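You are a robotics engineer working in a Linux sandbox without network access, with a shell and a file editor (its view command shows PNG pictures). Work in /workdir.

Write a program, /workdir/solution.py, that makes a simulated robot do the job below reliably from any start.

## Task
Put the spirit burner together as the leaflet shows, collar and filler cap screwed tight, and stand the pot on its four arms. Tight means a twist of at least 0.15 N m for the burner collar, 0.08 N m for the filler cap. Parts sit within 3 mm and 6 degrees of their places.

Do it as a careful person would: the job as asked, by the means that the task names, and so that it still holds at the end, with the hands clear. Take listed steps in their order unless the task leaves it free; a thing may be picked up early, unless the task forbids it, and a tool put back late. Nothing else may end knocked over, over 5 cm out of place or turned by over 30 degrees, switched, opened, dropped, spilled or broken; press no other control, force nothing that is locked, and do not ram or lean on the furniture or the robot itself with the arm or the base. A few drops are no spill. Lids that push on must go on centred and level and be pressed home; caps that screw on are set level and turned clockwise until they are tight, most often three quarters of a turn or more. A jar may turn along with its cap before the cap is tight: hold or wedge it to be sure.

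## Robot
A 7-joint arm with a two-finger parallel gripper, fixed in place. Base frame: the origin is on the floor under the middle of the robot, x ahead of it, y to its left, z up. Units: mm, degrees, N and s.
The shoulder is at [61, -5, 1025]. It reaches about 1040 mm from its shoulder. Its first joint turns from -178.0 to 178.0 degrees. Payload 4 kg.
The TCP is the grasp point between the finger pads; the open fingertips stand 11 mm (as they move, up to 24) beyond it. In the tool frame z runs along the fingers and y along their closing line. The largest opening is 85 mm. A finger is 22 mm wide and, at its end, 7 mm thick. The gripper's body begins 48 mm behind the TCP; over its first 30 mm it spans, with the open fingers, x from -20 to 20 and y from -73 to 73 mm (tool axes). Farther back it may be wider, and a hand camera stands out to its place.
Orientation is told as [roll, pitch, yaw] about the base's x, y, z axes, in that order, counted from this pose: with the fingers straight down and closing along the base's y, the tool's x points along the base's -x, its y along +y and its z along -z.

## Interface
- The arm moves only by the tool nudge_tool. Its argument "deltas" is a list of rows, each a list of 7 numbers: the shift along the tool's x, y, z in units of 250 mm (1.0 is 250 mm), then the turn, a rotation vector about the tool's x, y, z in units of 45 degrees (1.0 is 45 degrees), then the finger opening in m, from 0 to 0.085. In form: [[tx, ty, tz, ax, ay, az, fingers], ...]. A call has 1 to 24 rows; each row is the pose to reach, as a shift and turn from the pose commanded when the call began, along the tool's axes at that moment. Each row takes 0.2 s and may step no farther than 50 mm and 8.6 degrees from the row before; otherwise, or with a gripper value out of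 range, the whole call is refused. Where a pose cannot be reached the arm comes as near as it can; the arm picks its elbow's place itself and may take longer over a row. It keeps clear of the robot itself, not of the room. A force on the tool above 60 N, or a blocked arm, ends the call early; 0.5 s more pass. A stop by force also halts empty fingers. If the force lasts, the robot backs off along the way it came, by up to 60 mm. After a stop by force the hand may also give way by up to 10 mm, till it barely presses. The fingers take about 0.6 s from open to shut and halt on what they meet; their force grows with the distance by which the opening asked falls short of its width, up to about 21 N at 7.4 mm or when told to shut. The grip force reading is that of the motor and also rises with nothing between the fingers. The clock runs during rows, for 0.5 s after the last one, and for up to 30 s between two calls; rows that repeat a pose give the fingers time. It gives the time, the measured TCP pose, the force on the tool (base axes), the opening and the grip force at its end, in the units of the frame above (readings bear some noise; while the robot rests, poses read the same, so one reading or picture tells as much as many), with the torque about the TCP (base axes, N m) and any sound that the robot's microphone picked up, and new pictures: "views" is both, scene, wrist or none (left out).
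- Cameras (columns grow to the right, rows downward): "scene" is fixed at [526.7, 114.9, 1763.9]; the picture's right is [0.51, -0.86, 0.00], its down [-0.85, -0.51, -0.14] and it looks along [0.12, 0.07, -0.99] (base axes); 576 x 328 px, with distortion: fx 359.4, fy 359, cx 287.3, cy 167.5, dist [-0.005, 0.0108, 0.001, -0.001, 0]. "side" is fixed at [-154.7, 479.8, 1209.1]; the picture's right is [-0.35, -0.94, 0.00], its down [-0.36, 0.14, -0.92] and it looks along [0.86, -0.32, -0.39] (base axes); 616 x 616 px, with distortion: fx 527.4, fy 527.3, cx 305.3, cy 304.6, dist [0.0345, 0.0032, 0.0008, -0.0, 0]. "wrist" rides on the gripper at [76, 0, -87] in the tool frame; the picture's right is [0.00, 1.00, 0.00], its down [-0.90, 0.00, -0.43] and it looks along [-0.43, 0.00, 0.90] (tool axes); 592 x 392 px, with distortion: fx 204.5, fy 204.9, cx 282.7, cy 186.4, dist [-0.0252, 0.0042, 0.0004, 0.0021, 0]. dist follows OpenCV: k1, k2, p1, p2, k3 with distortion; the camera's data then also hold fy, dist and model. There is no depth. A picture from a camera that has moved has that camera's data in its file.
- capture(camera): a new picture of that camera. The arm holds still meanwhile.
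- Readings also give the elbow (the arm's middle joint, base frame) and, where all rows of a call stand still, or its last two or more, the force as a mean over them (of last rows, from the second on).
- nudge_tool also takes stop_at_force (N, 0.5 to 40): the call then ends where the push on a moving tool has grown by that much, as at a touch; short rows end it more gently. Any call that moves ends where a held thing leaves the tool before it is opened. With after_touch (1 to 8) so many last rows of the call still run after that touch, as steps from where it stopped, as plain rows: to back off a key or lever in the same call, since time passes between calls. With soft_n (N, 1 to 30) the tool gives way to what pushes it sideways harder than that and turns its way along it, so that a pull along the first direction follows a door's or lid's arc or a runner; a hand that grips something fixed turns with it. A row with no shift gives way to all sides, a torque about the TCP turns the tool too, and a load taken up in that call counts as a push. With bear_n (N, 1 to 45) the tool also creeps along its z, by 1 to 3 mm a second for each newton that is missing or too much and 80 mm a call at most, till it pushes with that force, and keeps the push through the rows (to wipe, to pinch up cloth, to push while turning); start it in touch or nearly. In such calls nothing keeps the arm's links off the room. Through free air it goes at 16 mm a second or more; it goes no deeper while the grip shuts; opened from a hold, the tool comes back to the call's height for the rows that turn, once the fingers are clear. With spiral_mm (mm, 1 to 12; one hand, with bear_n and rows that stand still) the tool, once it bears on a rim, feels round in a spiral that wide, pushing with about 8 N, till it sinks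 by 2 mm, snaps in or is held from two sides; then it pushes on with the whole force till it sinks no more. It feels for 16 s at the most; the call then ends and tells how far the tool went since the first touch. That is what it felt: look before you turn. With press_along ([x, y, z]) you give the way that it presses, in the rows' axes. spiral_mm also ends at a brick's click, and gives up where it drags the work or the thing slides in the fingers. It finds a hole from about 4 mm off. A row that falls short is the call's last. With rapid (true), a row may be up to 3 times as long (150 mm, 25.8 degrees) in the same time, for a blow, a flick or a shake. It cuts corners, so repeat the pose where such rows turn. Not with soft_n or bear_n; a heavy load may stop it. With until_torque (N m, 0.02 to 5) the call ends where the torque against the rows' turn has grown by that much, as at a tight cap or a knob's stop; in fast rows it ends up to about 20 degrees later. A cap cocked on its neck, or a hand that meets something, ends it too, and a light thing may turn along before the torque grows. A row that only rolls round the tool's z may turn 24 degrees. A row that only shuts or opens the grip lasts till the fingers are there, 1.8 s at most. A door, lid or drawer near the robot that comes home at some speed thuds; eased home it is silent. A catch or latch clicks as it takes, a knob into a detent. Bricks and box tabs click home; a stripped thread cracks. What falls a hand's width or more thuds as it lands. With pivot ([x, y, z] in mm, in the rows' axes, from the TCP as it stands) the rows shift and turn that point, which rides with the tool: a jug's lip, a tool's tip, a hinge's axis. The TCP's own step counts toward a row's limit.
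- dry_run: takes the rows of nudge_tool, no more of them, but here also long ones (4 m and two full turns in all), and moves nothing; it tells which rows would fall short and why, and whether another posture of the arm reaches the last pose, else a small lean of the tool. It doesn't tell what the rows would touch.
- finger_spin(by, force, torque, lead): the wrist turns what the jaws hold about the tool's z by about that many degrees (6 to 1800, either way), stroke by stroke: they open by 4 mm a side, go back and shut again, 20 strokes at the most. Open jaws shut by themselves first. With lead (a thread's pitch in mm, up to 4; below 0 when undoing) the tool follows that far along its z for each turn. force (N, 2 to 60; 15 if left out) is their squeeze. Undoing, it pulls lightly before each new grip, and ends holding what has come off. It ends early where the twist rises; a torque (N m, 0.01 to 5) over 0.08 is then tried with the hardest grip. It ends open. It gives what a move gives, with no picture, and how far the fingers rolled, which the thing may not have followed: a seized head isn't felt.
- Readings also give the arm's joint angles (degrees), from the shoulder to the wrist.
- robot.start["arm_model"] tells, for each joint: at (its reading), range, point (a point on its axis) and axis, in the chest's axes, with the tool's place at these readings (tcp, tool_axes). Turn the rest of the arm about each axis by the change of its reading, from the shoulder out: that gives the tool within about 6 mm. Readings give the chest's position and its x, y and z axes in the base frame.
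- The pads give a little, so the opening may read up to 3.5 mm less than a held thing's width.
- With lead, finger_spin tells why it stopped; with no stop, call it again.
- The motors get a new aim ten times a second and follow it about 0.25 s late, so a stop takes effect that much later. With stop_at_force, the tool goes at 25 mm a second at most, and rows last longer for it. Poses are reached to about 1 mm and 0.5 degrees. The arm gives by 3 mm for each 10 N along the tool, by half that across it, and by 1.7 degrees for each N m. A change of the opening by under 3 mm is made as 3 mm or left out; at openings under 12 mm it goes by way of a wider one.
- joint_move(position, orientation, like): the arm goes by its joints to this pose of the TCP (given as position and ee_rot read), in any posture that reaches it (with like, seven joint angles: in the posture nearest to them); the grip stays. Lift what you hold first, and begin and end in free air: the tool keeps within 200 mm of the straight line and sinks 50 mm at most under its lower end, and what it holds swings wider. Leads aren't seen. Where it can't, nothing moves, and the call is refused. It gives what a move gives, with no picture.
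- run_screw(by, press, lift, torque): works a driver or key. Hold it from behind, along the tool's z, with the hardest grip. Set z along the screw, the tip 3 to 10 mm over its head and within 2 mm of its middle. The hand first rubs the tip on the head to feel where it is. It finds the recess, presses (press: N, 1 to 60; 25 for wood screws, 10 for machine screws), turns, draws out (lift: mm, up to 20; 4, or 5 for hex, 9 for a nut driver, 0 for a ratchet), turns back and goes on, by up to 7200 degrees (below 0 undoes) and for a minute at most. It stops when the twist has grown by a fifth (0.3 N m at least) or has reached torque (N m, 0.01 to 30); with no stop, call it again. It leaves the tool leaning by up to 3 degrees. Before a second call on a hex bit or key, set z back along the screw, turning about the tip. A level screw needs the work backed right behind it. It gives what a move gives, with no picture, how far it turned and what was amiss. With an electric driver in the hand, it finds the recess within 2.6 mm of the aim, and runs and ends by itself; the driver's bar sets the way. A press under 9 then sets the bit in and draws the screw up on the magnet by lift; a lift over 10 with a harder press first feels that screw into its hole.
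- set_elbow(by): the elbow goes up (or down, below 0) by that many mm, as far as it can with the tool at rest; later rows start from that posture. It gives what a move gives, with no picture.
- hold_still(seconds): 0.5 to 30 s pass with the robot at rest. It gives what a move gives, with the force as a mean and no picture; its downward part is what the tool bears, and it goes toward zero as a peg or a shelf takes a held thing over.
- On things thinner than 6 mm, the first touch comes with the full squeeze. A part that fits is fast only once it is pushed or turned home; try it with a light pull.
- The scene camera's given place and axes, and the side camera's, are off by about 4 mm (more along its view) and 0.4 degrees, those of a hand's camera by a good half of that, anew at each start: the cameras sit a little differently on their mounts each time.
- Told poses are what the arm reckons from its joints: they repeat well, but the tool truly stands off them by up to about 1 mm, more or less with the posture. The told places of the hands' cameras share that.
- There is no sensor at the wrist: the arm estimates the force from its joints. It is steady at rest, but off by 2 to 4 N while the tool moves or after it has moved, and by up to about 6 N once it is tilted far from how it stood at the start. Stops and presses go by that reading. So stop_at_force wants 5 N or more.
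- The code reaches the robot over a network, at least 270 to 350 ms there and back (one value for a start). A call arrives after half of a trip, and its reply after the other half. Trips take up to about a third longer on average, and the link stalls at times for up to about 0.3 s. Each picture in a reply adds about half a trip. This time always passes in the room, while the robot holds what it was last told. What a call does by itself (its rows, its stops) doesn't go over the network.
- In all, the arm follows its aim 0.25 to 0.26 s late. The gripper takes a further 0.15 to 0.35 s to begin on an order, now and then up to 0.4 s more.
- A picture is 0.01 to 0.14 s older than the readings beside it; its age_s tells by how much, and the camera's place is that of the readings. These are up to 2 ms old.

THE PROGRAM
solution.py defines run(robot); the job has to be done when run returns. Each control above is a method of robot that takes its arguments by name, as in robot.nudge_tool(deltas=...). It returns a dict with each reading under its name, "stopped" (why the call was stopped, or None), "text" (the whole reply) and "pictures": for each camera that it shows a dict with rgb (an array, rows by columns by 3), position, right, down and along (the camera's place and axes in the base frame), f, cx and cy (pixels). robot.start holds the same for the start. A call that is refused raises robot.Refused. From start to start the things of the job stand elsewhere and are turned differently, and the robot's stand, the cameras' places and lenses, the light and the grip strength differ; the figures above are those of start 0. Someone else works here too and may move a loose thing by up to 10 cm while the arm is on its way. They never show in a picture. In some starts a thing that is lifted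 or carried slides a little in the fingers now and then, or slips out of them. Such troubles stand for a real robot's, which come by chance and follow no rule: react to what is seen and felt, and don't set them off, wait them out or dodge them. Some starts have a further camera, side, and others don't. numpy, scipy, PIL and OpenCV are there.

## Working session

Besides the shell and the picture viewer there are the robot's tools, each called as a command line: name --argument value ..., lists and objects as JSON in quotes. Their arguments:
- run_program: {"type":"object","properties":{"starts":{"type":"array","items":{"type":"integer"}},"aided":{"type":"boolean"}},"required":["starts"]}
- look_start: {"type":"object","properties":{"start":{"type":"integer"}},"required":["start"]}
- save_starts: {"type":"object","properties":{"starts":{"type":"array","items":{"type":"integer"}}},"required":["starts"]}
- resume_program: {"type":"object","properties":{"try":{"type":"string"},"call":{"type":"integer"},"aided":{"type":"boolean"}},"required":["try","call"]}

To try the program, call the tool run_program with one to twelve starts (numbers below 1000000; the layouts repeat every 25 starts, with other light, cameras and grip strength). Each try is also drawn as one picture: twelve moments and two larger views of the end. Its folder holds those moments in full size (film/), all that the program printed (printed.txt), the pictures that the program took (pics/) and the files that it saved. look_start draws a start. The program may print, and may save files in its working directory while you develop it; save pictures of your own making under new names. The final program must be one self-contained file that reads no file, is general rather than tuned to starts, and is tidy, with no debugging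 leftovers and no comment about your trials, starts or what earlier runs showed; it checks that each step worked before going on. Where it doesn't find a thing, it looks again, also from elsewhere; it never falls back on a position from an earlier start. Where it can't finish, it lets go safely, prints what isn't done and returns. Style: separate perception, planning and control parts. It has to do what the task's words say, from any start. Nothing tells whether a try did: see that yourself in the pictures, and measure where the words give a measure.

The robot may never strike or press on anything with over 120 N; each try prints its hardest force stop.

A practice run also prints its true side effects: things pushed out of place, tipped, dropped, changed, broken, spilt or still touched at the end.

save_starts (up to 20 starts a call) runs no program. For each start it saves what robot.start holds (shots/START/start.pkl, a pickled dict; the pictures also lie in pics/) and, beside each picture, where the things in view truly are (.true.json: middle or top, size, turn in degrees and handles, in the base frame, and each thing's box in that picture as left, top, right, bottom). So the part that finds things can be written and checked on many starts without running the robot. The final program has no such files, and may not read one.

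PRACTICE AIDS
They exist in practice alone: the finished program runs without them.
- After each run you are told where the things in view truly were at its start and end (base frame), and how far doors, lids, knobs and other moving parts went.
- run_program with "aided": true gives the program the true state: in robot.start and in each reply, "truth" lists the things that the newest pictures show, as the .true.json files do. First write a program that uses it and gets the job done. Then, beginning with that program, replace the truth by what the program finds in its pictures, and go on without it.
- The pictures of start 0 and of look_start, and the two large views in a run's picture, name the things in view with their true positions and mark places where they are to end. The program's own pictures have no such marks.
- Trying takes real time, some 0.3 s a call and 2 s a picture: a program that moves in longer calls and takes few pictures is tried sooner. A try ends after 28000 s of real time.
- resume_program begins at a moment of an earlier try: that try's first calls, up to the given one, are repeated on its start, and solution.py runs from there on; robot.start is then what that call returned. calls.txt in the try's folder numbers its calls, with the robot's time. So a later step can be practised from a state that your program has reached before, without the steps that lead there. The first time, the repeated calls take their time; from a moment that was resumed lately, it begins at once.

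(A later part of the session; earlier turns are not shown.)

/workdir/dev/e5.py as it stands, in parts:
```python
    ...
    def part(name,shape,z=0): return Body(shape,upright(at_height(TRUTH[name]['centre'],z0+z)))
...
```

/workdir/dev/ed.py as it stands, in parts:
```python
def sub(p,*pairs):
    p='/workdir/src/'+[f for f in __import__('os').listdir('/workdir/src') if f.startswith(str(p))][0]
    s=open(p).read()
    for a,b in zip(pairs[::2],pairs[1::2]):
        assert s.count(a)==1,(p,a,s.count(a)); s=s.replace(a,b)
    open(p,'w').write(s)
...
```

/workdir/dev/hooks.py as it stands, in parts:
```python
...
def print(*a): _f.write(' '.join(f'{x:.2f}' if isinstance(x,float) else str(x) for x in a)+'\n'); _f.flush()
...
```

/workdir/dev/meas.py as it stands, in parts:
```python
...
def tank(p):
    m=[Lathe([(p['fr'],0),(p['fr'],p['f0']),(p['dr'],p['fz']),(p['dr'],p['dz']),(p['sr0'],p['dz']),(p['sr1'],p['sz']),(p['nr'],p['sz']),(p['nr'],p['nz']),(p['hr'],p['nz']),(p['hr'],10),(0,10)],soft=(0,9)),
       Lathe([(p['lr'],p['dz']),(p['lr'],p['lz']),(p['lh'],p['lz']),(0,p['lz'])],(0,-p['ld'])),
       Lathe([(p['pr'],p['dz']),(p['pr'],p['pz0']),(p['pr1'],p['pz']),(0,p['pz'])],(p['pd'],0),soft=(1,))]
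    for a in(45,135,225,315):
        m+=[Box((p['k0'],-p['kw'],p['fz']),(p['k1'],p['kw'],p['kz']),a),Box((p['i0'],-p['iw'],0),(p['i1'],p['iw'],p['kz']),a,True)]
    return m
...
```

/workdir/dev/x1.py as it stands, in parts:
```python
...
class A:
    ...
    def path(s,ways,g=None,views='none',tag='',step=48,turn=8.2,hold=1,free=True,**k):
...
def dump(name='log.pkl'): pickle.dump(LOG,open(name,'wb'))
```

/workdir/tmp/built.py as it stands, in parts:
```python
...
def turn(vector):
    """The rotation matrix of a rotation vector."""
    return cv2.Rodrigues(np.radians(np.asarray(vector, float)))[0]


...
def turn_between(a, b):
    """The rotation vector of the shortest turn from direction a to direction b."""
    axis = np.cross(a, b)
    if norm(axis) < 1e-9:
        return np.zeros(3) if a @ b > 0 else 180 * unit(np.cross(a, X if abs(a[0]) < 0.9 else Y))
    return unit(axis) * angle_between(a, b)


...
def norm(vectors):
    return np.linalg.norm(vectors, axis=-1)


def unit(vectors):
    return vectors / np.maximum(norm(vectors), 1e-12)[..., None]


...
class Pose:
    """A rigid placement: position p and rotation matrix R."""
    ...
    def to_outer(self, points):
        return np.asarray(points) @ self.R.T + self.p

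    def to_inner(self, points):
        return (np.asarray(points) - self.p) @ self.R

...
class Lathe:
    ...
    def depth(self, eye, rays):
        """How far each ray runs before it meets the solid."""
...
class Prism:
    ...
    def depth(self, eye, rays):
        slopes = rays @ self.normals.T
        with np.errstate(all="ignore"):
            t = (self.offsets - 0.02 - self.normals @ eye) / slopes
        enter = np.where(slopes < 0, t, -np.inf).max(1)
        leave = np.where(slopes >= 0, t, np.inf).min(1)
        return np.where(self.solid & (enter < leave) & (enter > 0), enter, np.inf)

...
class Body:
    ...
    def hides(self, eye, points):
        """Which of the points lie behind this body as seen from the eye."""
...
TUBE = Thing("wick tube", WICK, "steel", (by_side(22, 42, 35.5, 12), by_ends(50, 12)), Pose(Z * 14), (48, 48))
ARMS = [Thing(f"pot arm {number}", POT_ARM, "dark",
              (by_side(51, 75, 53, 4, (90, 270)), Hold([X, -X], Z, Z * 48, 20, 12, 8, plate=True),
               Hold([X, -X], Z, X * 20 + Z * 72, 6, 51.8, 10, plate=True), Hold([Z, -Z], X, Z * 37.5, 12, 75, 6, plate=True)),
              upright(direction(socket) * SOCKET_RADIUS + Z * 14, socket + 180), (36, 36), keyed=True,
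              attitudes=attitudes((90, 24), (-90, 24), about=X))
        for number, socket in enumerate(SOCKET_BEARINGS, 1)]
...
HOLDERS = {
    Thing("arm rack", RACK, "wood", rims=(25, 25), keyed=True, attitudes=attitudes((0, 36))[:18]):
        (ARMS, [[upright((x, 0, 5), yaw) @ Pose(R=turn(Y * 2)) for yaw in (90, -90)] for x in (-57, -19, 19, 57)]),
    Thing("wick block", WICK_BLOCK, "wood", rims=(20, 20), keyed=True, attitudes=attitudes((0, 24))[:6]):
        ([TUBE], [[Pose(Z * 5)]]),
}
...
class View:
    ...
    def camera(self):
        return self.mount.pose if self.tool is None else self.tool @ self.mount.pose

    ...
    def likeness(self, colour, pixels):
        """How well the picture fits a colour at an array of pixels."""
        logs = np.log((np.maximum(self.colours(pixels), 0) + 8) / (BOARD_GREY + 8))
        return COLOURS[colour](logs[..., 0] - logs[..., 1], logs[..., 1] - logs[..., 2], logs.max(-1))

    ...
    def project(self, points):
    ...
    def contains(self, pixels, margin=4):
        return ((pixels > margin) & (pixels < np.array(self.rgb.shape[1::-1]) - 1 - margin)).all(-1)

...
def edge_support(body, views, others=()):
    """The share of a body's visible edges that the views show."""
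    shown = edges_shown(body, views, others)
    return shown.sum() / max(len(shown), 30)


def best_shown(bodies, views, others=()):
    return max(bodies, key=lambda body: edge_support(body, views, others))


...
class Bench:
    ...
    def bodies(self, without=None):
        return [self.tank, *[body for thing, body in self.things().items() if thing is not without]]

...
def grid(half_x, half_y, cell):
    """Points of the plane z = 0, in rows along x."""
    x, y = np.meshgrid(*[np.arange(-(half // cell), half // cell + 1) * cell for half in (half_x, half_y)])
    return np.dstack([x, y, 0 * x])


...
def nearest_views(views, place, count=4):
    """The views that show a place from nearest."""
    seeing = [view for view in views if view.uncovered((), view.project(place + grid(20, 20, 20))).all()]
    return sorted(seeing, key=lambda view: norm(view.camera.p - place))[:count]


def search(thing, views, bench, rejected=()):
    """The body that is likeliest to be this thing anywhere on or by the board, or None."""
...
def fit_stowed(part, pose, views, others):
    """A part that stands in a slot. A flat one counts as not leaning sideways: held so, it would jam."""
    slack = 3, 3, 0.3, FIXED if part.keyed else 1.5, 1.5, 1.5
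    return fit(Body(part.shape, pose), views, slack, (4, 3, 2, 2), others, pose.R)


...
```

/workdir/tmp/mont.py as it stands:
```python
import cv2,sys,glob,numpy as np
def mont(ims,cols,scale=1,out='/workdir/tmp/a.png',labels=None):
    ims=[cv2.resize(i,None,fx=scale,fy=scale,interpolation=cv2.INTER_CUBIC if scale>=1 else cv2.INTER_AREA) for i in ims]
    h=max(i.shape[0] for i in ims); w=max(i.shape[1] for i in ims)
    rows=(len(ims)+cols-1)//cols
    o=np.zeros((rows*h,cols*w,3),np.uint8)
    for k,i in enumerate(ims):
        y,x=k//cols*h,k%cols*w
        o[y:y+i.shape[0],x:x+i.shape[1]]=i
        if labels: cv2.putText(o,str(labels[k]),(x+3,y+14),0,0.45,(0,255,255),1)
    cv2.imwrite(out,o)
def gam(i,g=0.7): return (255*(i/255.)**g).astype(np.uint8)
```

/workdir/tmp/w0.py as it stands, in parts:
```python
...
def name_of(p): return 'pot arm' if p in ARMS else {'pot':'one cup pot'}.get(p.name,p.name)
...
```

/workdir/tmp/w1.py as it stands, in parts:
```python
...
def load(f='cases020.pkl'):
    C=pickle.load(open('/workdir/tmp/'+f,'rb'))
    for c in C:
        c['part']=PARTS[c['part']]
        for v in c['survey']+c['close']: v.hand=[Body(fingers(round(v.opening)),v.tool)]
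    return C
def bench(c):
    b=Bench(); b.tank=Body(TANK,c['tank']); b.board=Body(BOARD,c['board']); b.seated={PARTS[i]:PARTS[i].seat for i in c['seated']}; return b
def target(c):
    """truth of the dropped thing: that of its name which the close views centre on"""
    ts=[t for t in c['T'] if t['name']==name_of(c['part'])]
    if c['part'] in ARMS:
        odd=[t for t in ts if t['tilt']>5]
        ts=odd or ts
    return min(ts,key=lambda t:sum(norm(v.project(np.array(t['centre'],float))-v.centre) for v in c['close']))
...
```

```bash
cd /workdir && cat src/8_job.py; cat dev/build.sh dev/hooks.py dev/e9.py tmp/w0.py tmp/w1.py dev/ev.sh
```

```text
# ======================================================================================
# The job
# ======================================================================================


class Stuck(Exception):
    """The job cannot be finished."""


class Job:
    """Takes the parts in the leaflet's order: finds each, brings it to its seat and checks that it sits there."""

    def __init__(self, robot):
        self.arm, self.bench = Arm(robot), Bench()
        self.planner = Planner(self.bench)
        self.grip = None
        self.surveys = 0
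        self.rejected = collections.defaultdict(list)
        self.tries = collections.Counter()
        self.done = set()

    # ---- Getting about and looking

    def travel(self, goal, look=False):
        arm = self.arm
        for _ in range(2):
            poses = self.planner.route(arm.aim, goal, arm.roll, arm.opening, self.grip)
            if arm.send(poses + poses[-1:], look):
                return
            if arm.stopped:
                raise Mishap(arm.stopped)
        raise Mishap("the arm fell short")

    def look_from(self, poses):
        self.arm.opening = FULL_OPENING
        views = []
        for pose in poses:
            try:
                self.travel(pose, look=True)
            except Mishap:
                if self.arm.stopped:
                    raise
            views.append(self.arm.view())
        return views

    def glance(self, place, heading):
        """A view from high up, for when nothing is yet known of the bench."""
        arm = self.arm
        goal = within_reach(Pose(place, pointing_down(heading)))
        level = max(arm.aim.p[2], place[2])
        above = [Pose(at_height(end.p, level), pointing_down(lean_and_heading(end.R)[1])) for end in (arm.aim, goal)]
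        arm.move(*map(within_reach, above), goal, look=True)
        return arm.view()

    def arrive(self):
        """Finds the tank and the board, and learns from the tank how the hand's camera sits."""
        arm, pictures = self.arm, self.arm.reading["pictures"]
        arm.opening, level = FULL_OPENING, arm.aim.p[2]
        fixed = [View(pictures[name]) for name in pictures if name != "wrist"]
        sweep = (self.glance(at_height(SHOULDER + direction(side) * reach, level), side)
                 for reach in (450, 620) for side in (0, 40, -40, 80, -80))
        for view in itertools.chain(fixed, [arm.view()], sweep):
            place = spot_tank(view)
            if place is not None:
                outward = bearing(place - SHOULDER)
                view = self.glance(place + Z * 290 - direction(outward) * 30, outward)
                place = spot_tank(view)
            if place is None:
                continue
            balance(view, place)
            views = [view] + [self.glance(place + Z * 200 + direction(outward + side) * 110, outward) for side in (90, -90)]
            views += [self.glance(place + Z * 90, outward + side) for side in (0, 90, -90)]
            tank = find_tank(place, views, arm.mount)
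            print('tank', tank.pose.p, tank.pose.yaw, edge_support(tank, views), arm.mount.pose.p)  # dev
            if edge_support(tank, views) > 0.55:
                self.bench.tank, self.bench.board = tank, find_board(views, tank)
                return
            arm.mount.pose = CAMERA_MOUNT
        raise Stuck("the tank was not found")

    def survey(self):
        TAG[0] = 'survey'  # dev
        views = self.look_from(self.planner.stations(self.surveys))
        self.surveys += 1
        self.follow_tank(nearest_views(views, self.bench.tank.middle), firmly=False)
        take_stock(views, self.bench, self.rejected)
        self.planner.allot_arms()
        dev_stock(self)  # dev

    def follow_tank(self, views, firmly=True):
        """Brings the tank's pose up to date, and tells whether it stood where it was thought to stand."""
        bench, tool = self.bench, self.arm.tool
        others = list(bench.things().values()) + ([Body(self.grip.part.shape, tool @ self.grip.held)] if self.grip else [])
        tank = track_tank(bench.tank.pose, views, others)
        support, change = edge_support(tank, views, others), bench.tank.pose.inverse() @ tank.pose
        print('   tank moved', tank.pose.p - bench.tank.pose.p, wrap(tank.pose.yaw - bench.tank.pose.yaw), support)  # dev
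        if support > 0.5:
            still = norm(change.p) < 3 and abs(change.yaw) < 3
            if firmly or not still:
                bench.tank.pose = tank.pose
            return still
        place, views = bench.tank.pose.p, []
        for side in (-40, 40):
            self.travel(within_reach(Pose(place + Z * 230, pointing_down(bearing(place - SHOULDER) + side))), look=True)
            views.append(self.arm.view())
        places = [found for found in map(spot_tank, views) if found is not None]
        tanks = [find_tank(at_height(found, bench.level), views) for found in places + [place]]
        bench.tank.pose = max(tanks, key=lambda body: edge_support(body, views)).pose
        if edge_support(bench.tank, views) < 0.35:
            raise Stuck("the tank is no longer to be seen")
        return False

    def locate(self, part):
        """The part as it lies now, seen from near by, and those views."""
        bench = self.bench
        for _ in range(5):
            if part not in bench.things():
                self.survey()
            body = bench.things().get(part)
            if body is None:
                continue
            TAG[0] = 'locate ' + part.name  # dev
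            views, others = self.look_from(self.planner.lookouts(self.arm.aim, body, 3)), bench.bodies(part)
            if part in bench.stowed:
                body, share = fit_stowed(part, body.pose, views, others), 1
            elif bench.seated.pop(part, None):
                body, share = fit(body, views, FREE, others=others), 1
            else:
                body, share, _ = recognise(part, body.pose.to_outer(part.shape.heart), views, bench)
            support = edge_support(body, views, [bench.board, *others])
            dev_found(self, part, body, share, support)  # dev
            if support > 0.42 and share > 0.2 and share + support > 0.85:
                bench.loose[part] = body
                return body, views
            self.rejected[part].append(bench.loose.pop(part, body).middle)
            bench.stowed.discard(part)
        raise Stuck(f"the {part.name} was not found")

    # ---- Taking and leaving

    def pick(self, part, body, views):
        arm, bench = self.arm, self.bench
        grip = self.planner.grip(arm.aim, part, body, self.tries[part])
        if grip is None:
            raise Mishap("there is no room to grip it")
        print('   grip', grip.goal, grip.held.p, grip.held.tilt, grip.width, grip.opening)  # dev
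        TAG[0] = 'pick ' + part.name  # dev
        arm.opening = grip.opening
        self.travel(within_reach(body.pose @ grip.held.inverse() @ grip.stand_off), look=True)
        others, last, unloaded = [bench.board, *bench.bodies(part)], [arm.view()], arm.force[2]
        still = fit(Body(part.shape, body.pose), last, (2, 2, FIXED, FIXED, FIXED, FIXED), (3, 2), others)
        print('   still', still.pose.p - body.pose.p, edge_support(still, last, others))  # dev
        if edge_support(still, last, others) < 0.3:
            raise Mishap("it is no longer there")
        fit(body, views + last, (2, 2, FIXED, FIXED, FIXED, FIXED), (2, 2), others)
        tool = body.pose @ grip.held.inverse()
        if not arm.move(tool, step=5, stop_at_force=8) and norm(arm.aim.p - tool.p) > 3:
            raise Mishap("the fingers met something")
        # To get a flat thing the fingertips have to feel for the ground.
        if not arm.stopped and body.corners[:, 2].max() < bench.ground(body.middle) + 6.5:
            arm.move(tool.shifted(-Z * 9), step=1, stop_at_force=6)
        if arm.stopped:
            arm.move(arm.aim.shifted(Z * 0.8))
        grip.held = grip.held.shifted(arm.tool.to_inner(tool.p) * (1, 0, 1))
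        arm.set_opening(0)
        if abs(arm.width - grip.width + 0.5) > min(3.5, 0.7 * grip.width):
            raise Mishap("the fingers did not close on it")
        grip.width, self.grip = arm.width, grip
        self.lift(last, unloaded)

    def lift(self, views, unloaded):
        """Lifts the part just gripped, and puts it back if the tank or its holder comes up with it. The views and the
        force unloaded are from just before the grip."""
        arm, bench, part = self.arm, self.bench, self.grip.part
        holder, start = bench.holder(part), arm.aim
        del bench.loose[part]
        bench.stowed.discard(part)
        TAG[0] = 'lift ' + part.name  # dev
        arm.move(start.shifted(Z * LIFT), step=10, look=holder is not None)
        if arm.stopped:
            raise Mishap(arm.stopped)
        on_tank = norm(bench.tank.pose.to_inner((start @ self.grip.held).p)[:2]) < TANK_RADIUS
        heavy = on_tank and arm.force[2] < unloaded - 6
        if holder: print('   holder', still_shown(holder, views), still_shown(holder, [arm.view()]))  # dev
        if heavy or holder and still_shown(holder, [arm.view()]) < still_shown(holder, views) / 2:
            arm.move(start, step=3)
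            if heavy and part.torque:
                bench.seated[part] = part.seat
            self.let_go()
            raise Mishap("what it stands in came up with it")

    def holds(self):
        return self.grip is not None and self.arm.width > self.grip.width - min(3, self.grip.width / 2)

    def check_grip(self):
        """Looks whether the part still lies in the fingers as it did, and takes note if it has slid."""
        if not self.holds():
            raise Mishap("it slipped out of the fingers")
        grip, view = self.grip, self.arm.view()
        drop = slide(grip.part.shape, grip.held, view)
        if drop: print('   SLID', drop)  # dev
        grip.held = grip.held.shifted(-Z * drop @ view.tool.R)
        dev_hand(self)  # dev

    def let_go(self):
        """Opens the fingers and draws them off what they held."""
        arm, grip = self.arm, self.grip
        arm.set_opening(max(arm.width, grip.width + 10))
        self.grip = None
        arm.move(within_reach(arm.aim @ grip.stand_off), step=10)

    def dock(self, berths):
        """Lowers the part in the hand into one of the berths, feeling for the way in if it stands on a rim."""
        arm, grip = self.arm, self.grip
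        berth = self.planner.docking(arm.aim, grip, berths)[1]
        if berth is None:
            raise Mishap("its place cannot be reached so")
        depth = berth.seat.p[2] + THREAD_DEPTH * bool(grip.part.torque)

        def tool_at(height):
            return berth.host.pose @ Pose(at_height(berth.seat.p, height), berth.seat.R) @ grip.held.inverse()

        def height():
            return berth.host.pose.to_inner((arm.tool @ grip.held).p)[2]

        TAG[0] = 'dock ' + grip.part.name  # dev
        for _ in range(3):
            self.travel(tool_at(berth.entry + HOVER), look=True)
            self.check_grip()
            if berth.host is self.bench.tank and not self.follow_tank([arm.view()]):
                continue
            arm.move(tool_at(berth.entry + 5), step=3, stop_at_force=7)
            if not arm.stopped:
                arm.move(tool_at(depth - 2.5), step=1.5, stop_at_force=7)
            print('   down', berth.host.pose.to_inner((arm.tool @ grip.held).p) - at_height(berth.seat.p, depth))  # dev
            if self.holds() and height() > berth.rim - 2:
                arm.feel_down()
                print('   SPIRAL', berth.host.pose.to_inner((arm.tool @ grip.held).p) - at_height(berth.seat.p, depth))  # dev
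            if height() < berth.entry - 3 or not self.holds():
                return
            arm.move(arm.aim.shifted(Z * max(4, berth.entry + HOVER - height())), step=5)
        raise Mishap("it did not go down into its place")

    def lay_down(self):
        """Puts the part in the hand on a free spot of the board."""
        arm = self.arm
        TAG[0] = 'rest ' + self.grip.part.name  # dev
        tool = self.planner.resting(arm.aim, self.grip)
        if tool is None:
            raise Stuck(f"there is no room to set the {self.grip.part.name} down")
        self.travel(tool.shifted(Z * 25), look=True)
        self.check_grip()
        if arm.move(tool.shifted(Z * 6), step=3, stop_at_force=8):
            arm.move(tool.shifted(-Z * 0.3), step=1.2, stop_at_force=7)
        if not self.holds():
            raise Mishap("it slipped out of the fingers")

    def put_aside(self, slots):
        """Leaves the part in the hand in one of the slots, or else on the board."""
        part = self.grip.part
        if self.planner.docking(self.arm.aim, self.grip, slots)[1]:
            self.dock(slots)
            self.bench.stowed.add(part)
        else:
            self.lay_down()
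        self.bench.loose[part] = Body(part.shape, self.arm.tool @ self.grip.held)
        self.let_go()

    def free_hand(self):
        """After a mishap: gets the hand empty and up from the bench."""
        arm, bench = self.arm, self.bench
        if self.grip and (self.grip.part in bench.seated or not self.holds()):
            self.let_go()
        elif not self.grip and arm.opening == 0:
            arm.set_opening(arm.width + 14)
        rise = np.clip(bench.level + 130 - arm.aim.p[2], 0, 60)
        arm.move(within_reach(arm.aim.shifted(rise * (Z if self.grip else -arm.aim.axis))), step=10)
        if self.grip:
            slots = bench.free_slots(self.grip.part) if self.grip.goal == "seat" else []
            self.grip.goal = "board"
            self.put_aside(slots)

    # ---- Putting together

    def take_hold(self, part):
        """Brings the open fingers from above round a part that stands on its thread."""
        arm, grip = self.arm, central_grip(part)
        berth = self.planner.docking(arm.aim, grip, [self.bench.seat(part)])[1]
        if berth is None:
            raise Stuck(f"the {part.name} cannot be reached from above")
        on_tank = (berth.seat @ grip.held.inverse()).shifted(Z * THREAD_DEPTH)
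        arm.opening = grip.opening
        self.travel(within_reach(self.bench.tank.pose @ on_tank @ grip.stand_off), look=True)
        if not self.follow_tank([arm.view()]) or not arm.move(self.bench.tank.pose @ on_tank, step=5, stop_at_force=8):
            raise Mishap("the fingers did not get round it")
        self.grip = grip

    def screw(self, part, loosen):
        """Turns a part that stands on its thread, stroke by stroke, and tells whether it got tight."""
        arm = self.arm
        TAG[0] = 'screw ' + part.name  # dev
        if self.grip and not self.grip.screwing:
            self.let_go()
        if not self.grip:
            self.take_hold(part)
        start = arm.aim
        for _ in range(2 * loosen):
            arm.set_opening(self.grip.opening)
            arm.move(start.turned(-Z * STROKE, start.p))
            arm.spin(-STROKE, 2 * part.torque)
        for stroke in range(16):
            if stroke or loosen:
                arm.opening = max(arm.opening, self.grip.width + 10)
                arm.move(start.shifted(-Z * min(THREAD_DEPTH, THREAD_LEAD * stroke * STROKE / 360)))
            if arm.spin(STROKE, part.torque):
                print('   tight after', stroke + 1)  # dev
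                return True
        return False

    def inspect(self, part):
        """Looks from two sides whether a part sits on its seat. If not, notes where it is instead."""
        bench = self.bench
        TAG[0] = 'check ' + part.name  # dev
        views = self.look_from(self.planner.lookouts(self.arm.aim, bench.things()[part], 2))
        self.follow_tank(views)
        body, shift, angle, support = off_seat(part, views, bench)
        print('   SITS', shift @ bench.tank.pose.R, angle, support)  # dev
        if support > 0.4 and norm(shift) < 2.8 and angle < 5.5:
            return True
        print(f"{part.name}: it does not sit right")
        if support > 0.55 and (norm(shift[:2]) < 5 or not part.torque):
            bench.seated[part] = bench.tank.pose.inverse() @ body.pose
        else:
            bench.loose[part] = Body(part.shape, bench.tank.pose @ bench.seated.pop(part))
        return False

    def advance(self, part):
        """Takes a part to its seat, or as far toward it as one grip allows."""
        bench = self.bench
        caught = bool(part.torque) and part in bench.seated
        if not caught:
            self.pick(part, *self.locate(part))
            if self.grip.goal != "seat":
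                self.put_aside(bench.free_slots(part) if self.grip.goal == "slot" else [])
                return
            self.dock([bench.seat(part)])
        bench.seated[part] = part.seat
        fast = not part.torque or (caught or self.holds()) and self.screw(part, loosen=caught)
        if self.grip:
            self.let_go()
        if self.inspect(part) and fast:
            self.done.add(part)

    def next_part(self):
        """The leaflet's next part. Of the arms, those in the rack go first, which makes room there for the others."""
        left = [part for part in PARTS if part not in self.done]
        racked = [part for part in left if part in self.bench.stowed]
        return racked[0] if left[0] in ARMS and racked else left[0]

    def assemble(self):
        in_order = True
        while len(self.done) < len(PARTS):
            part = self.next_part()
            self.tries[part] += 1
            if self.tries[part] > 12:
                raise Stuck(f"the {part.name} could not be put in its place")
            print('=====', part.name)  # dev
            try:
                if in_order:
                    self.advance(part)
                else:
                    self.free_hand()
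                    self.survey()
                    in_order = True
            except Mishap as mishap:
                print(f"{part.name}: {mishap}")
                in_order = False

    def withdraw(self):
        """Leaves whatever the hand holds on the board and lifts the hand clear."""
        arm = self.arm
        with contextlib.suppress(Mishap, Stuck):
            if self.grip:
                self.free_hand()
        with contextlib.suppress(Mishap):
            if self.grip:
                arm.move(arm.aim.shifted(-Z * 200), step=5, stop_at_force=8)
                self.let_go()
            arm.move(within_reach(arm.aim.shifted(Z * 100)), step=20)


def run(robot):
    job = Job(robot)
    try:
        job.arrive()
        job.survey()
        job.assemble()
        print("The burner is together and the pot stands on it.")
    except (Stuck, Mishap) as reason:
        print(f"Stopped: {reason}. Not done:", ", ".join(part.name for part in PARTS if part not in job.done))
    job.withdraw()
#!/bin/bash
cd /workdir; cat src/*.py $@ dev/hooks.py > solution.py; python3 -m py_compile solution.py


# ---- dev hooks
import pickle as _pk, time as _time
LOG=[]; TAG=['']; TRUTH={}
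_f=open('log.txt','a'); _t0=_time.time()
np.set_printoptions(precision=2,suppress=True,linewidth=200)
def print(*a): _f.write(' '.join(f'{x:.2f}' if isinstance(x,float) else str(x) for x in a)+'\n'); _f.flush()
_known=('time_s','position','ee_rot','ft_force','mean force','moment','gripper_width','grip_force','joint angles','elbow',"joints allow a turn about the tool's z of",'chest position','chest axes')
class Spy:
    def __init__(s,r): s._r=r; s.start=r.start; s.Refused=r.Refused; s.n=0; s.last=r.start; s.note('start',r.start,{})
    def note(s,name,r,k):
        if 'position' in r: s.last=r
        for t in r.get('truth') or []:
            if t['name']!='pot arm' and 'tilt' in t: TRUTH[t['name']]=t
        arms=[t for t in r.get('truth') or [] if t['name']=='pot arm']
        if arms: TRUTH['arms']=arms
        if r.get('pictures'): LOG.append((TAG[0],dict(s.last,pictures=r['pictures'],truth=r.get('truth'),n=s.n)))
        if 'position' in r:
            o={a:b for a,b in k.items() if a not in('deltas','views')}
            print(f"  #{s.n} {r['time_s']:.0f}s",name[:5],len(k.get('deltas',[])),o or '',r['position'],r['ee_rot'],'F',r.get('mean force') or r['ft_force'],r['moment'],'w',r['gripper_width'],r['grip_force'],np.round(r['joint angles']).astype(int).tolist(),'STOP '+r['stopped'] if r['stopped'] else '',f'pic{len(LOG)-1}' if r.get('pictures') else '',*[l for l in r['text'].split('\n') if l.split(':')[0] not in _known and l not in('done','')and l!=r['stopped']])
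        else: print(f'  #{s.n}',name,f'pic{len(LOG)-1}' if r.get('pictures') else r['text'][:300])
    def __getattr__(s,name):
        def f(**k):
            r=getattr(s._r,name)(**k); s.n+=1; s.note(name,r,k); return r
        return f
def dev_truth(part,body):
    ts=TRUTH.get('arms',[]) if part in ARMS else [TRUTH[k] for k in [{'pot':'one cup pot'}.get(part.name,part.name)] if k in TRUTH]
    return min(ts,key=lambda t:norm(body.middle-t['centre'])) if ts else None
def dev_err(part,body):
    t=dev_truth(part,body)
    return f"at {body.middle.round(1)} tilt {body.pose.tilt:.0f}" if t is None else f"err {(body.middle-t['centre']).round(1)} tilt {body.pose.tilt:.0f}/{t['tilt']}"+(' !!!' if norm(body.middle-t['centre'])>6 else '')
def dev_stock(job):
    print('   stock:',' | '.join(th.name.split()[-1]+' '+dev_err(th,b) for th,b in job.bench.loose.items() if '!' in dev_err(th,b) or not TRUTH),'MISSING',[p.name for p in PARTS if p not in job.bench.loose and p not in job.bench.seated])
def dev_found(job,part,body,share,support): print('   FOUND',part.name,dev_err(part,body),float(share),float(support))
def dev_hand(job):
    b=Body(job.grip.part.shape,job.arm.tool@job.grip.held)
    if TRUTH: print('   hand truth',dev_err(job.grip.part,b))
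_run=run
def run(robot):
    try: _run(Spy(robot))
    except Exception:
        import traceback; print(traceback.format_exc()); raise
    finally: print('real',round(_time.time()-_t0)); _pk.dump(LOG,open('log.pkl','wb'))


# ---- drop experiment
_travel=Job.travel
def travel(self,goal,look=False):
    arm=self.arm
    if self.grip and self.grip.part in self.drops:
        self.drops.discard(self.grip.part); part=self.grip.part
        poses=self.planner.route(arm.aim,goal,arm.roll,arm.opening,self.grip)
        k=self.rs.randint(0,len(poses)+1)
        if k: arm.send(poses[:k])
        arm.opening=min(85,self.grip.width+16); arm.send([arm.aim]*5); 
        print('DROP',part.name,k,len(poses),self.bench.tank.pose.to_inner((arm.aim@self.grip.held).p))
        self.grip=None; TAG[0]='drop '+part.name
        raise Mishap('dropped')
    _travel(self,goal,look)
Job.travel=travel
_survey=Job.survey
def survey(self):
    dropped=TAG[0].startswith('drop ') and TAG[0][5:]
    _survey(self)
    if dropped:
        part=[p for p in PARTS if p.name==dropped][0]
        if part in ARMS:
            known=[b.middle for p,b in self.bench.things().items() if p in ARMS and (p in self.bench.seated or p in self.bench.stowed)]
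            seen=[t for _,r in LOG[-8:] for t in r['truth'] or [] if t['name']=='pot arm' and all(norm(k-t['centre'])>8 for k in known)]
            t=seen[-1] if seen else None
        else: t=TRUTH.get({'pot':'one cup pot'}.get(part.name,part.name))
        if t:
            print('LIES',part.name,self.bench.tank.pose.to_inner(t['centre']),t['tilt'],dev_err(part,self.bench.loose[part]) if part in self.bench.loose else 'MISSING')
            TAG[0]='lies '+part.name
            self.look_from(self.planner.lookouts(self.arm.aim,Body(part.shape,Pose(np.array(t['centre'])-part.shape.middle)),3))
Job.survey=survey
def run(robot):
    job=Job(robot); job.drops=set()
    job.arrive(); job.survey()
    job.rs=np.random.RandomState(int(abs(job.bench.tank.pose.p[0])*1000)%100000)
    job.drops={p for p in PARTS if job.rs.rand()<(0.75 if p.name=='pot' else 0.45)}
    for _ in range(4):
        try: job.assemble(); break
        except Stuck as e:
            p=job.next_part(); print('STUCK',e); job.done.add(p)
            if p.name=='burner collar': job.done.add(PARTS[3])
            if p in ARMS: job.done.add(PARTS[-1])
            job.withdraw()
    job.withdraw()
from u1 import *
import os,itertools
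# cases: (run, part name, survey views, close views, truth of the part, bench)
def name_of(p): return 'pot arm' if p in ARMS else {'pot':'one cup pot'}.get(p.name,p.name)
def cases(run):
    vs,b0,m=calib(run); out=[]
    groups=[(k,list(g)) for k,g in itertools.groupby(vs,lambda v:v.tag)]
    for i,(k,g) in enumerate(groups):
        if k.startswith('lies '):
            sv=groups[i-1][1][-8:]; close=g[:3]; part=[p for p in PARTS if p.name==k[5:]][0]
            T=[]
            for v in (sv+close)[::-1]:
                for t in v.r['truth'] or []:
                    if 'tilt' in t and all(t['name']!=u['name'] or norm(np.array(t['centre'])-u['centre'])>6 for u in T): T.append(t)
            b=Bench(); b.board=b0.board; tk=[t for _,gg in groups[:i+1] for v in gg for t in v.r['truth'] or [] if t['name']=='spirit tank'][-1]
            b.tank=Body(TANK,upright(at_height(tk['centre'],b0.tank.pose.p[2]),tk['yaw'])); b.tank=track_tank(b.tank.pose,nearest_views(sv,b.tank.middle),[])
            for p in PARTS:
                seat=Body(p.shape,b.tank.pose@p.seat)
                if (p is not part or p in ARMS) and any(t['name']==name_of(p) and norm(seat.middle-t['centre'])<5 for t in T): b.seated[p]=p.seat
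            out.append(dict(run=run,part=part,survey=sv,close=close,T=T,bench=b))
    return out
if __name__=='__main__':
    C=[]
    for d in sorted(glob.glob('/workdir/runs/020_*')): C+=cases(os.path.basename(d))
    for c in C:
        c['part']=PARTS.index(c['part']); c['bench'].seated=[PARTS.index(p) for p in c['bench'].seated]
        c['tank']=c['bench'].tank.pose; c['board']=c['bench'].board.pose; c['seated']=c.pop('bench').seated
        for v in c['survey']+c['close']:
            v.__dict__.pop('raw',None); v.hand=None; v.r=None
    pickle.dump(C,open('cases020.pkl','wb')); print(len(C))
from w0 import *
def load(f='cases020.pkl'):
    C=pickle.load(open('/workdir/tmp/'+f,'rb'))
    for c in C:
        c['part']=PARTS[c['part']]
        for v in c['survey']+c['close']: v.hand=[Body(fingers(round(v.opening)),v.tool)]
    return C
def bench(c):
    b=Bench(); b.tank=Body(TANK,c['tank']); b.board=Body(BOARD,c['board']); b.seated={PARTS[i]:PARTS[i].seat for i in c['seated']}; return b
def target(c):
    """truth of the dropped thing: that of its name which the close views centre on"""
    ts=[t for t in c['T'] if t['name']==name_of(c['part'])]
    if c['part'] in ARMS:
        odd=[t for t in ts if t['tilt']>5]
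        ts=odd or ts
    return min(ts,key=lambda t:sum(norm(v.project(np.array(t['centre'],float))-v.centre) for v in c['close']))
if __name__=='__main__':
    C=load(); ims=[]; lab=[]
    for i,c in enumerate(C):
        if c['part'] in ARMS:
            t=target(c); ims.append(show(c['close'][0],[],half=75,size=250,centre=np.array(t['centre'],float))); lab.append(f"{i} {c['run'][-3:]} t{t['tilt']}")
    mont(ims,6,labels=lab)
#!/bin/bash
# events only: mishaps, spirals, slides, non-seat grips
for r in /workdir/runs/$1_start*; do echo -n "${r##*_start}: "; grep -v '^  #' $r/log.txt | awk '/^=====/{p=$0; sub(/===== /,"",p); next} /SPIRAL|SLID|grip (board|slot)|!!!/{print "["p"]" $0; next} /^[a-zA-Z]/&&!/^tank/{print}' | sed 's/  */ /g; s/\[ /[/g; s/ \]/]/g; s/\b0\././g' | cut -c1-${3:-110} | uniq -c | sed 's/^ *1 //; s/^ *//' | tr '\n' ';' | cut -c1-${2:-900}; echo; done
```

```bash
cd /workdir && cat tmp/u1.py dev/lib.py dev/ed.py; cd tmp && cat > w2.py <<'E'
from w1 import *
C=load()
for i,c in enumerate(C):
    t=target(c); b=bench(c)
    print(i,c['run'][-3:],c['part'].name,b.tank.pose.to_inner(np.array(t['centre'],float)).round(0),t['tilt'],len(c['seated']))
E
python3 w2.py
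```

```text
import sys; sys.path.insert(0,'/workdir/dev')
from lib import *
def calib(run):
    m=Mount(); vs=views_of(run,m); cal=[v for v in vs if v.tag in('cal','')]
    cal=cal[:[i for i,v in enumerate(vs) if v.tag=='survey'][0]][-(4 if run<'017' else 6):]
    place=spot_tank(cal[0]); balance(cal[0],place); tank=find_tank(place,cal,m)
    if run<'017':
        sv=[v for v in vs if v.tag=='survey'][:8]; sv=[v for v in sv if edge_support(tank,[v])>.3 and len(visible_edges(v,tank).pixels)>300]
        fit(tank,sv+cal,LEVEL,(4,3,2,2),mount=m)
    b=Bench(); b.tank=tank; b.board=find_board(cal,tank)
    return vs,b,m
def truth(vs,name):
    for v in vs:
        for t in v.r['truth'] or []:
            if t['name']==name and 'tilt' in t: return t
import glob,pickle,sys,os,time
_src=''.join(l for f in sorted(glob.glob('/workdir/src/*.py')) for l in open(f) if not l.rstrip().endswith('# dev'))
open(f'/workdir/tmp/built{os.getpid()}.tmp','w').write(_src); os.replace(f'/workdir/tmp/built{os.getpid()}.tmp','/workdir/tmp/built.py')
sys.path.insert(0,'/workdir/tmp')
from built import *
import built
from mont import mont,gam
np.set_printoptions(precision=2,suppress=True,linewidth=170)
R0=np.diag([-1.,1.,-1.])
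def tool_of(r): return Pose(r['position'],Rotation.from_euler('xyz',r['ee_rot'],degrees=True).as_matrix()@R0)
def views_of(run,mount=None):
    mount=mount or Mount(); out=[]
    for tag,r in pickle.load(open(f'/workdir/runs/{run}/log.pkl','rb')):
        if 'wrist' in r['pictures']:
            v=View(r['pictures']['wrist'],mount,tool_of(r),r['gripper_width']); v.tag=tag; v.r=r; out.append(v)
    return out
def show(v,bodies,half=None,size=320,centre=None,others=(),g=0.75):
    c=bodies[0].middle if centre is None else centre
    half=half or bodies[0].shape.radius*1.5; uv=v.project(c); k=size/2/(half*v.scale(c))
    M=np.array([[k,0,size/2-k*uv[0]],[0,k,size/2-k*uv[1]]])
    im=gam(cv2.warpAffine(np.ascontiguousarray(v.rgb[...,::-1]),M,(size,size),flags=cv2.INTER_CUBIC),g)
    for b in bodies:
        for u in visible_edges(v,b,others).pixels@M[:,:2].T+M[:,2]: cv2.circle(im,tuple(np.round(u*8).astype(int)),7,(255,40,0),-1,cv2.LINE_AA,3)
    return im
def sub(p,*pairs):
    p='/workdir/src/'+[f for f in __import__('os').listdir('/workdir/src') if f.startswith(str(p))][0]
    s=open(p).read()
    for a,b in zip(pairs[::2],pairs[1::2]):
        assert s.count(a)==1,(p,a,s.count(a)); s=s.replace(a,b)
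    open(p,'w').write(s)
def span(p,a,b,new):
    p='/workdir/src/'+[f for f in __import__('os').listdir('/workdir/src') if f.startswith(str(p))][0]
    s=open(p).read(); i=s.index(a); j=s.index(b,i+1) if b else len(s); open(p,'w').write(s[:i]+new+s[j:])
0 144 wick tube [-98.  64.  26.] 0 0
1 144 filler cap [-120.   39.   11.] 0 3
2 144 pot arm 1 [ -68. -108.    3.] 90 6
3 144 pot arm 2 [-172.  -29.    3.] 90 6
4 144 pot arm 4 [-172.  -29.    3.] 90 8
5 145 wick tube [ 1.  0. 39.] 0 0
6 145 filler cap [-100.   66.   10.] 88 4
7 145 wind guard [ 0. -1. 51.] 0 5
8 145 copper snuffer [-125.   60.   10.] 100 6
9 145 pot arm 1 [134. -25.   7.] 59 7
10 145 pot arm 2 [ 89. -27.   2.] 90 8
11 145 pot arm 4 [ 90. -27.   2.] 90 8
12 147 wick tube [-106.   68.   25.] 0 0
13 147 wind guard [-0.  1. 51.] 0 4
14 148 fibre seal [-177. -104.    2.] 0 1
15 148 burner collar [-252.  -35.    9.] 0 2
16 148 wind guard [-157.   75.   19.] 0 5
17 148 pot arm 2 [106. -26.   2.] 90 8
18 149 fibre seal [ -18. -125.    2.] 0 1
19 149 burner collar [ 0.  0. 51.] 0 2
20 149 copper snuffer [-85. -50.  20.] 0 5
21 149 pot arm 1 [150. -31.   7.] 59 6
22 149 pot arm 2 [129. -78.  19.] 118 7
23 150 wick tube [-135. -120.   30.] 0 0
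24 150 burner collar [-173.   -3.    9.] 0 2
25 150 filler cap [-76.  64.  10.] 0 4
26 150 copper snuffer [ -52. -150.   10.] 100 6
27 150 pot arm 1 [233. -66.  19.] 78 7
28 150 pot arm 3 [233. -65.  19.] 78 8
29 152 wick tube [-128.  -82.   30.] 0 0
30 152 burner collar [ -68. -103.   15.] 90 2
31 152 filler cap [115.  14.  10.] 0 4
32 152 copper snuffer [43. -1. 52.] 0 6
33 152 pot arm 1 [80. 31. 22.] 35 7
34 157 flame crown [ 13. 140.   7.] 0 2Traceback (most recent call last):
  File "/workdir/tmp/w2.py", line 4, in <module>
    t=target(c); b=bench(c)
  File "/workdir/tmp/w1.py", line 16, in target
    return min(ts,key=lambda t:sum(norm(v.project(np.array(t['centre'],float))-v.centre) for v in c['close']))
ValueError: min() iterable argument is empty
```

```bash
cd /workdir/tmp && python3 - <<'E'
s=open('w1.py').read()
s=s.replace("    return min(ts,key","    if not ts: return None\n    return min(ts,key")
open('w1.py','w').write(s)
E
cat > w2.py <<'E'
from w1 import *
C=load()
for i,c in list(enumerate(C))[34:]:
    t=target(c); b=bench(c)
    print(i,c['run'][-3:],c['part'].name,t and b.tank.pose.to_inner(np.array(t['centre'],float)).round(0),t and t['tilt'],len(c['seated']))
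print(target(C[9]))
E
python3 w2.py; python3 w1.py
```

```text
34 157 flame crown [ 13. 140.   7.] 0 2
35 157 filler cap None None 0
36 157 copper snuffer [ -57. -151.   21.] 0 5
37 157 pot arm 2 [-52. -34.  16.] 58 7
38 159 wick tube [-82. -73.  25.] 0 0
39 159 copper snuffer [43.  0. 52.] 0 5
40 159 pot [166.   6.  41.] 0 10
41 161 wick tube [ 0. -0. 39.] 0 0
42 161 flame crown [-1.  1. 62.] 0 3
43 161 pot arm 1 [39.  1. 45.] 7 7
44 161 pot arm 3 [39.  1. 45.] 6 8
45 164 wick tube [-26. -24.  57.] 0 0
46 164 fibre seal [ 1. -1. 50.] 0 0
47 164 flame crown [-125.   95.    6.] 0 2
48 164 filler cap [-83.  53.  10.] 88 3
49 164 wind guard [-161.   66.   19.] 0 4
50 164 pot arm 1 [217. -10.   2.] 90 6
51 164 pot arm 2 [74. 16.  8.] 90 9
52 168 wick tube [-0. -2. 39.] 0 0
53 168 burner collar [-283. -117.    3.] 28 2
54 168 wind guard [-205.   -3.   19.] 0 5
55 168 pot arm 1 [115. -17.   2.] 90 7
56 168 pot arm 3 [114. -16.   2.] 90 8
57 168 pot arm 4 [ 70. -46.  22.] 35 8
{'name': 'pot arm', 'centre': [688.0, 231.0, 744.0], 'size': [52.0, 4.0, 75.0], 'yaw': -88.0, 'tilt': 59, 'foot_top_z': [702.0, 785.0]}
```

View /workdir/tmp/a.png

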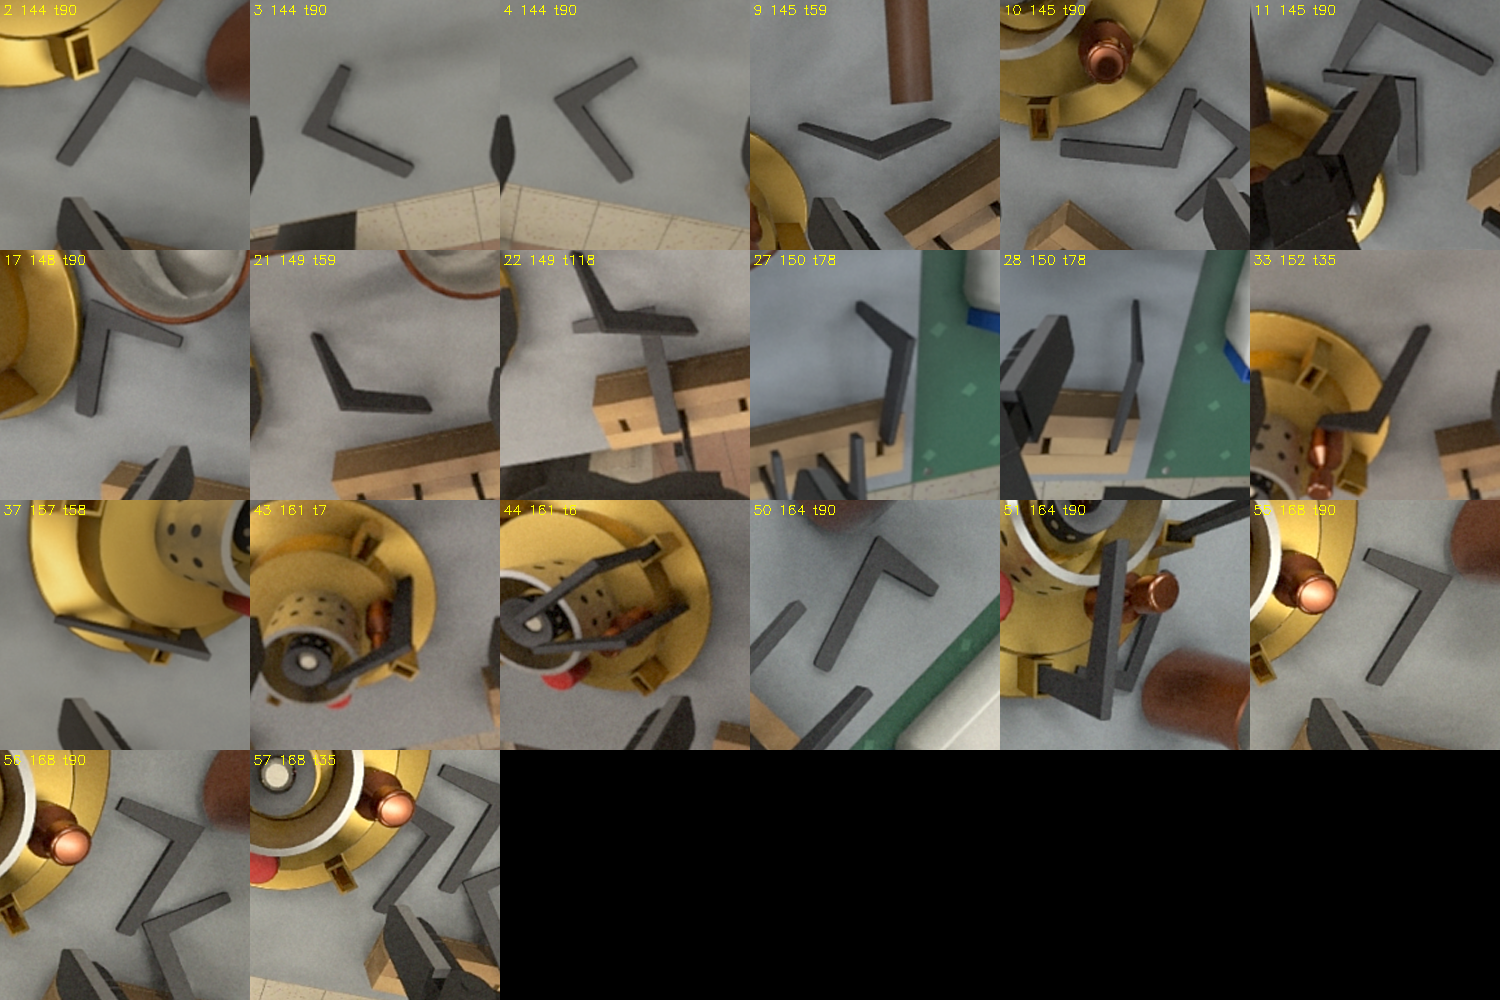

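```bash
cd /workdir/tmp && cat > ed18.py <<'E'
import sys; sys.path.insert(0,'/workdir/dev')
from ed import *
sub(3,'''def best_shown(''','''def colour_support(body, colour, views, others=()):
    """How well the views show a colour on what is to be seen of a body."""
    shown = []
    for view in views:
        eye, radius = view.camera.p, body.shape.radius
        facing = Pose(body.middle, turn(turn_between(Z, body.middle - eye)))
        rays = unit(facing.to_outer(grid(radius, radius, radius / 20)).reshape(-1, 3) - eye)
        depths = body.shape.depth(body.pose.to_inner(eye), rays @ body.pose.R)
        points = eye + (rays * depths[:, None])[depths < np.inf]
        seen = view.contains(view.project(points))
        for blocker in (*view.hand, *others):
            seen &= ~blocker.hides(eye, points)
        if seen.any():
            shown.extend(view.likeness(colour, view.project(points[seen]))[:])
    return np.sum(shown) / max(len(shown), 30)


def best_shown(''')
E
python3 ed18.py; cat > w3.py <<'E'
from w1 import *
import warnings; warnings.simplefilter('ignore')
C=load()
rows=[]
for i,c in enumerate(C):
    b=bench(c); views=c['survey']
    for thing,(parts,slots) in HOLDERS.items():
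        h=search(thing,views,b)
        if h is None: print(i,'no',thing.name); continue
        b.loose[thing]=h; part=parts[0]
        for slot in slots:
            near = nearest_views(views, h.pose.to_outer(slot[0].p), 5); others=b.bodies(part if part is TUBE else None)
            body = best_shown([fit_stowed(part, h.pose @ pose, near, others) for pose in slot], near, others)
            there=any(t['name']==name_of(part) and norm(body.middle-t['centre'])<9 for t in c['T'])
            rows.append((part.name,there,i,edge_support(body,near,others),colour_support(body,part.colour,near,others)))
for name in (ARMS[0].name,TUBE.name):
    for there in (True,False):
        r=np.array([x[2:] for x in rows if x[:2]==(name,there)])
        if len(r): print(name,there,len(r),'edge',np.percentile(r[:,1],[0,5,50,95,100]),'col',np.percentile(r[:,2],[0,5,50,95,100]), 'sum',np.percentile(r[:,1]+r[:,2],[0,5,50,95,100]))
pickle.dump(rows,open('o1','wb'))
E
time python3 w3.py
```

```text
pot arm 1 True 183 edge [0.69 0.73 0.8  0.84 0.88] col [0.51 0.57 0.68 0.79 0.82] sum [1.32 1.36 1.49 1.56 1.58]
pot arm 1 False 49 edge [0.2  0.22 0.29 0.74 0.82] col [0.01 0.01 0.03 0.64 0.78] sum [0.23 0.24 0.34 1.43 1.49]
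wick tube True 2 edge [0.77 0.77 0.79 0.8  0.8 ] col [0.37 0.37 0.37 0.37 0.38] sum [1.14 1.14 1.16 1.18 1.18]
wick tube False 56 edge [0.33 0.34 0.38 0.46 0.48] col [0.02 0.02 0.03 0.06 0.07] sum [0.36 0.37 0.43 0.5  0.52]
real	1m42.781s
user	1m40.896s
sys	0m1.272s
```

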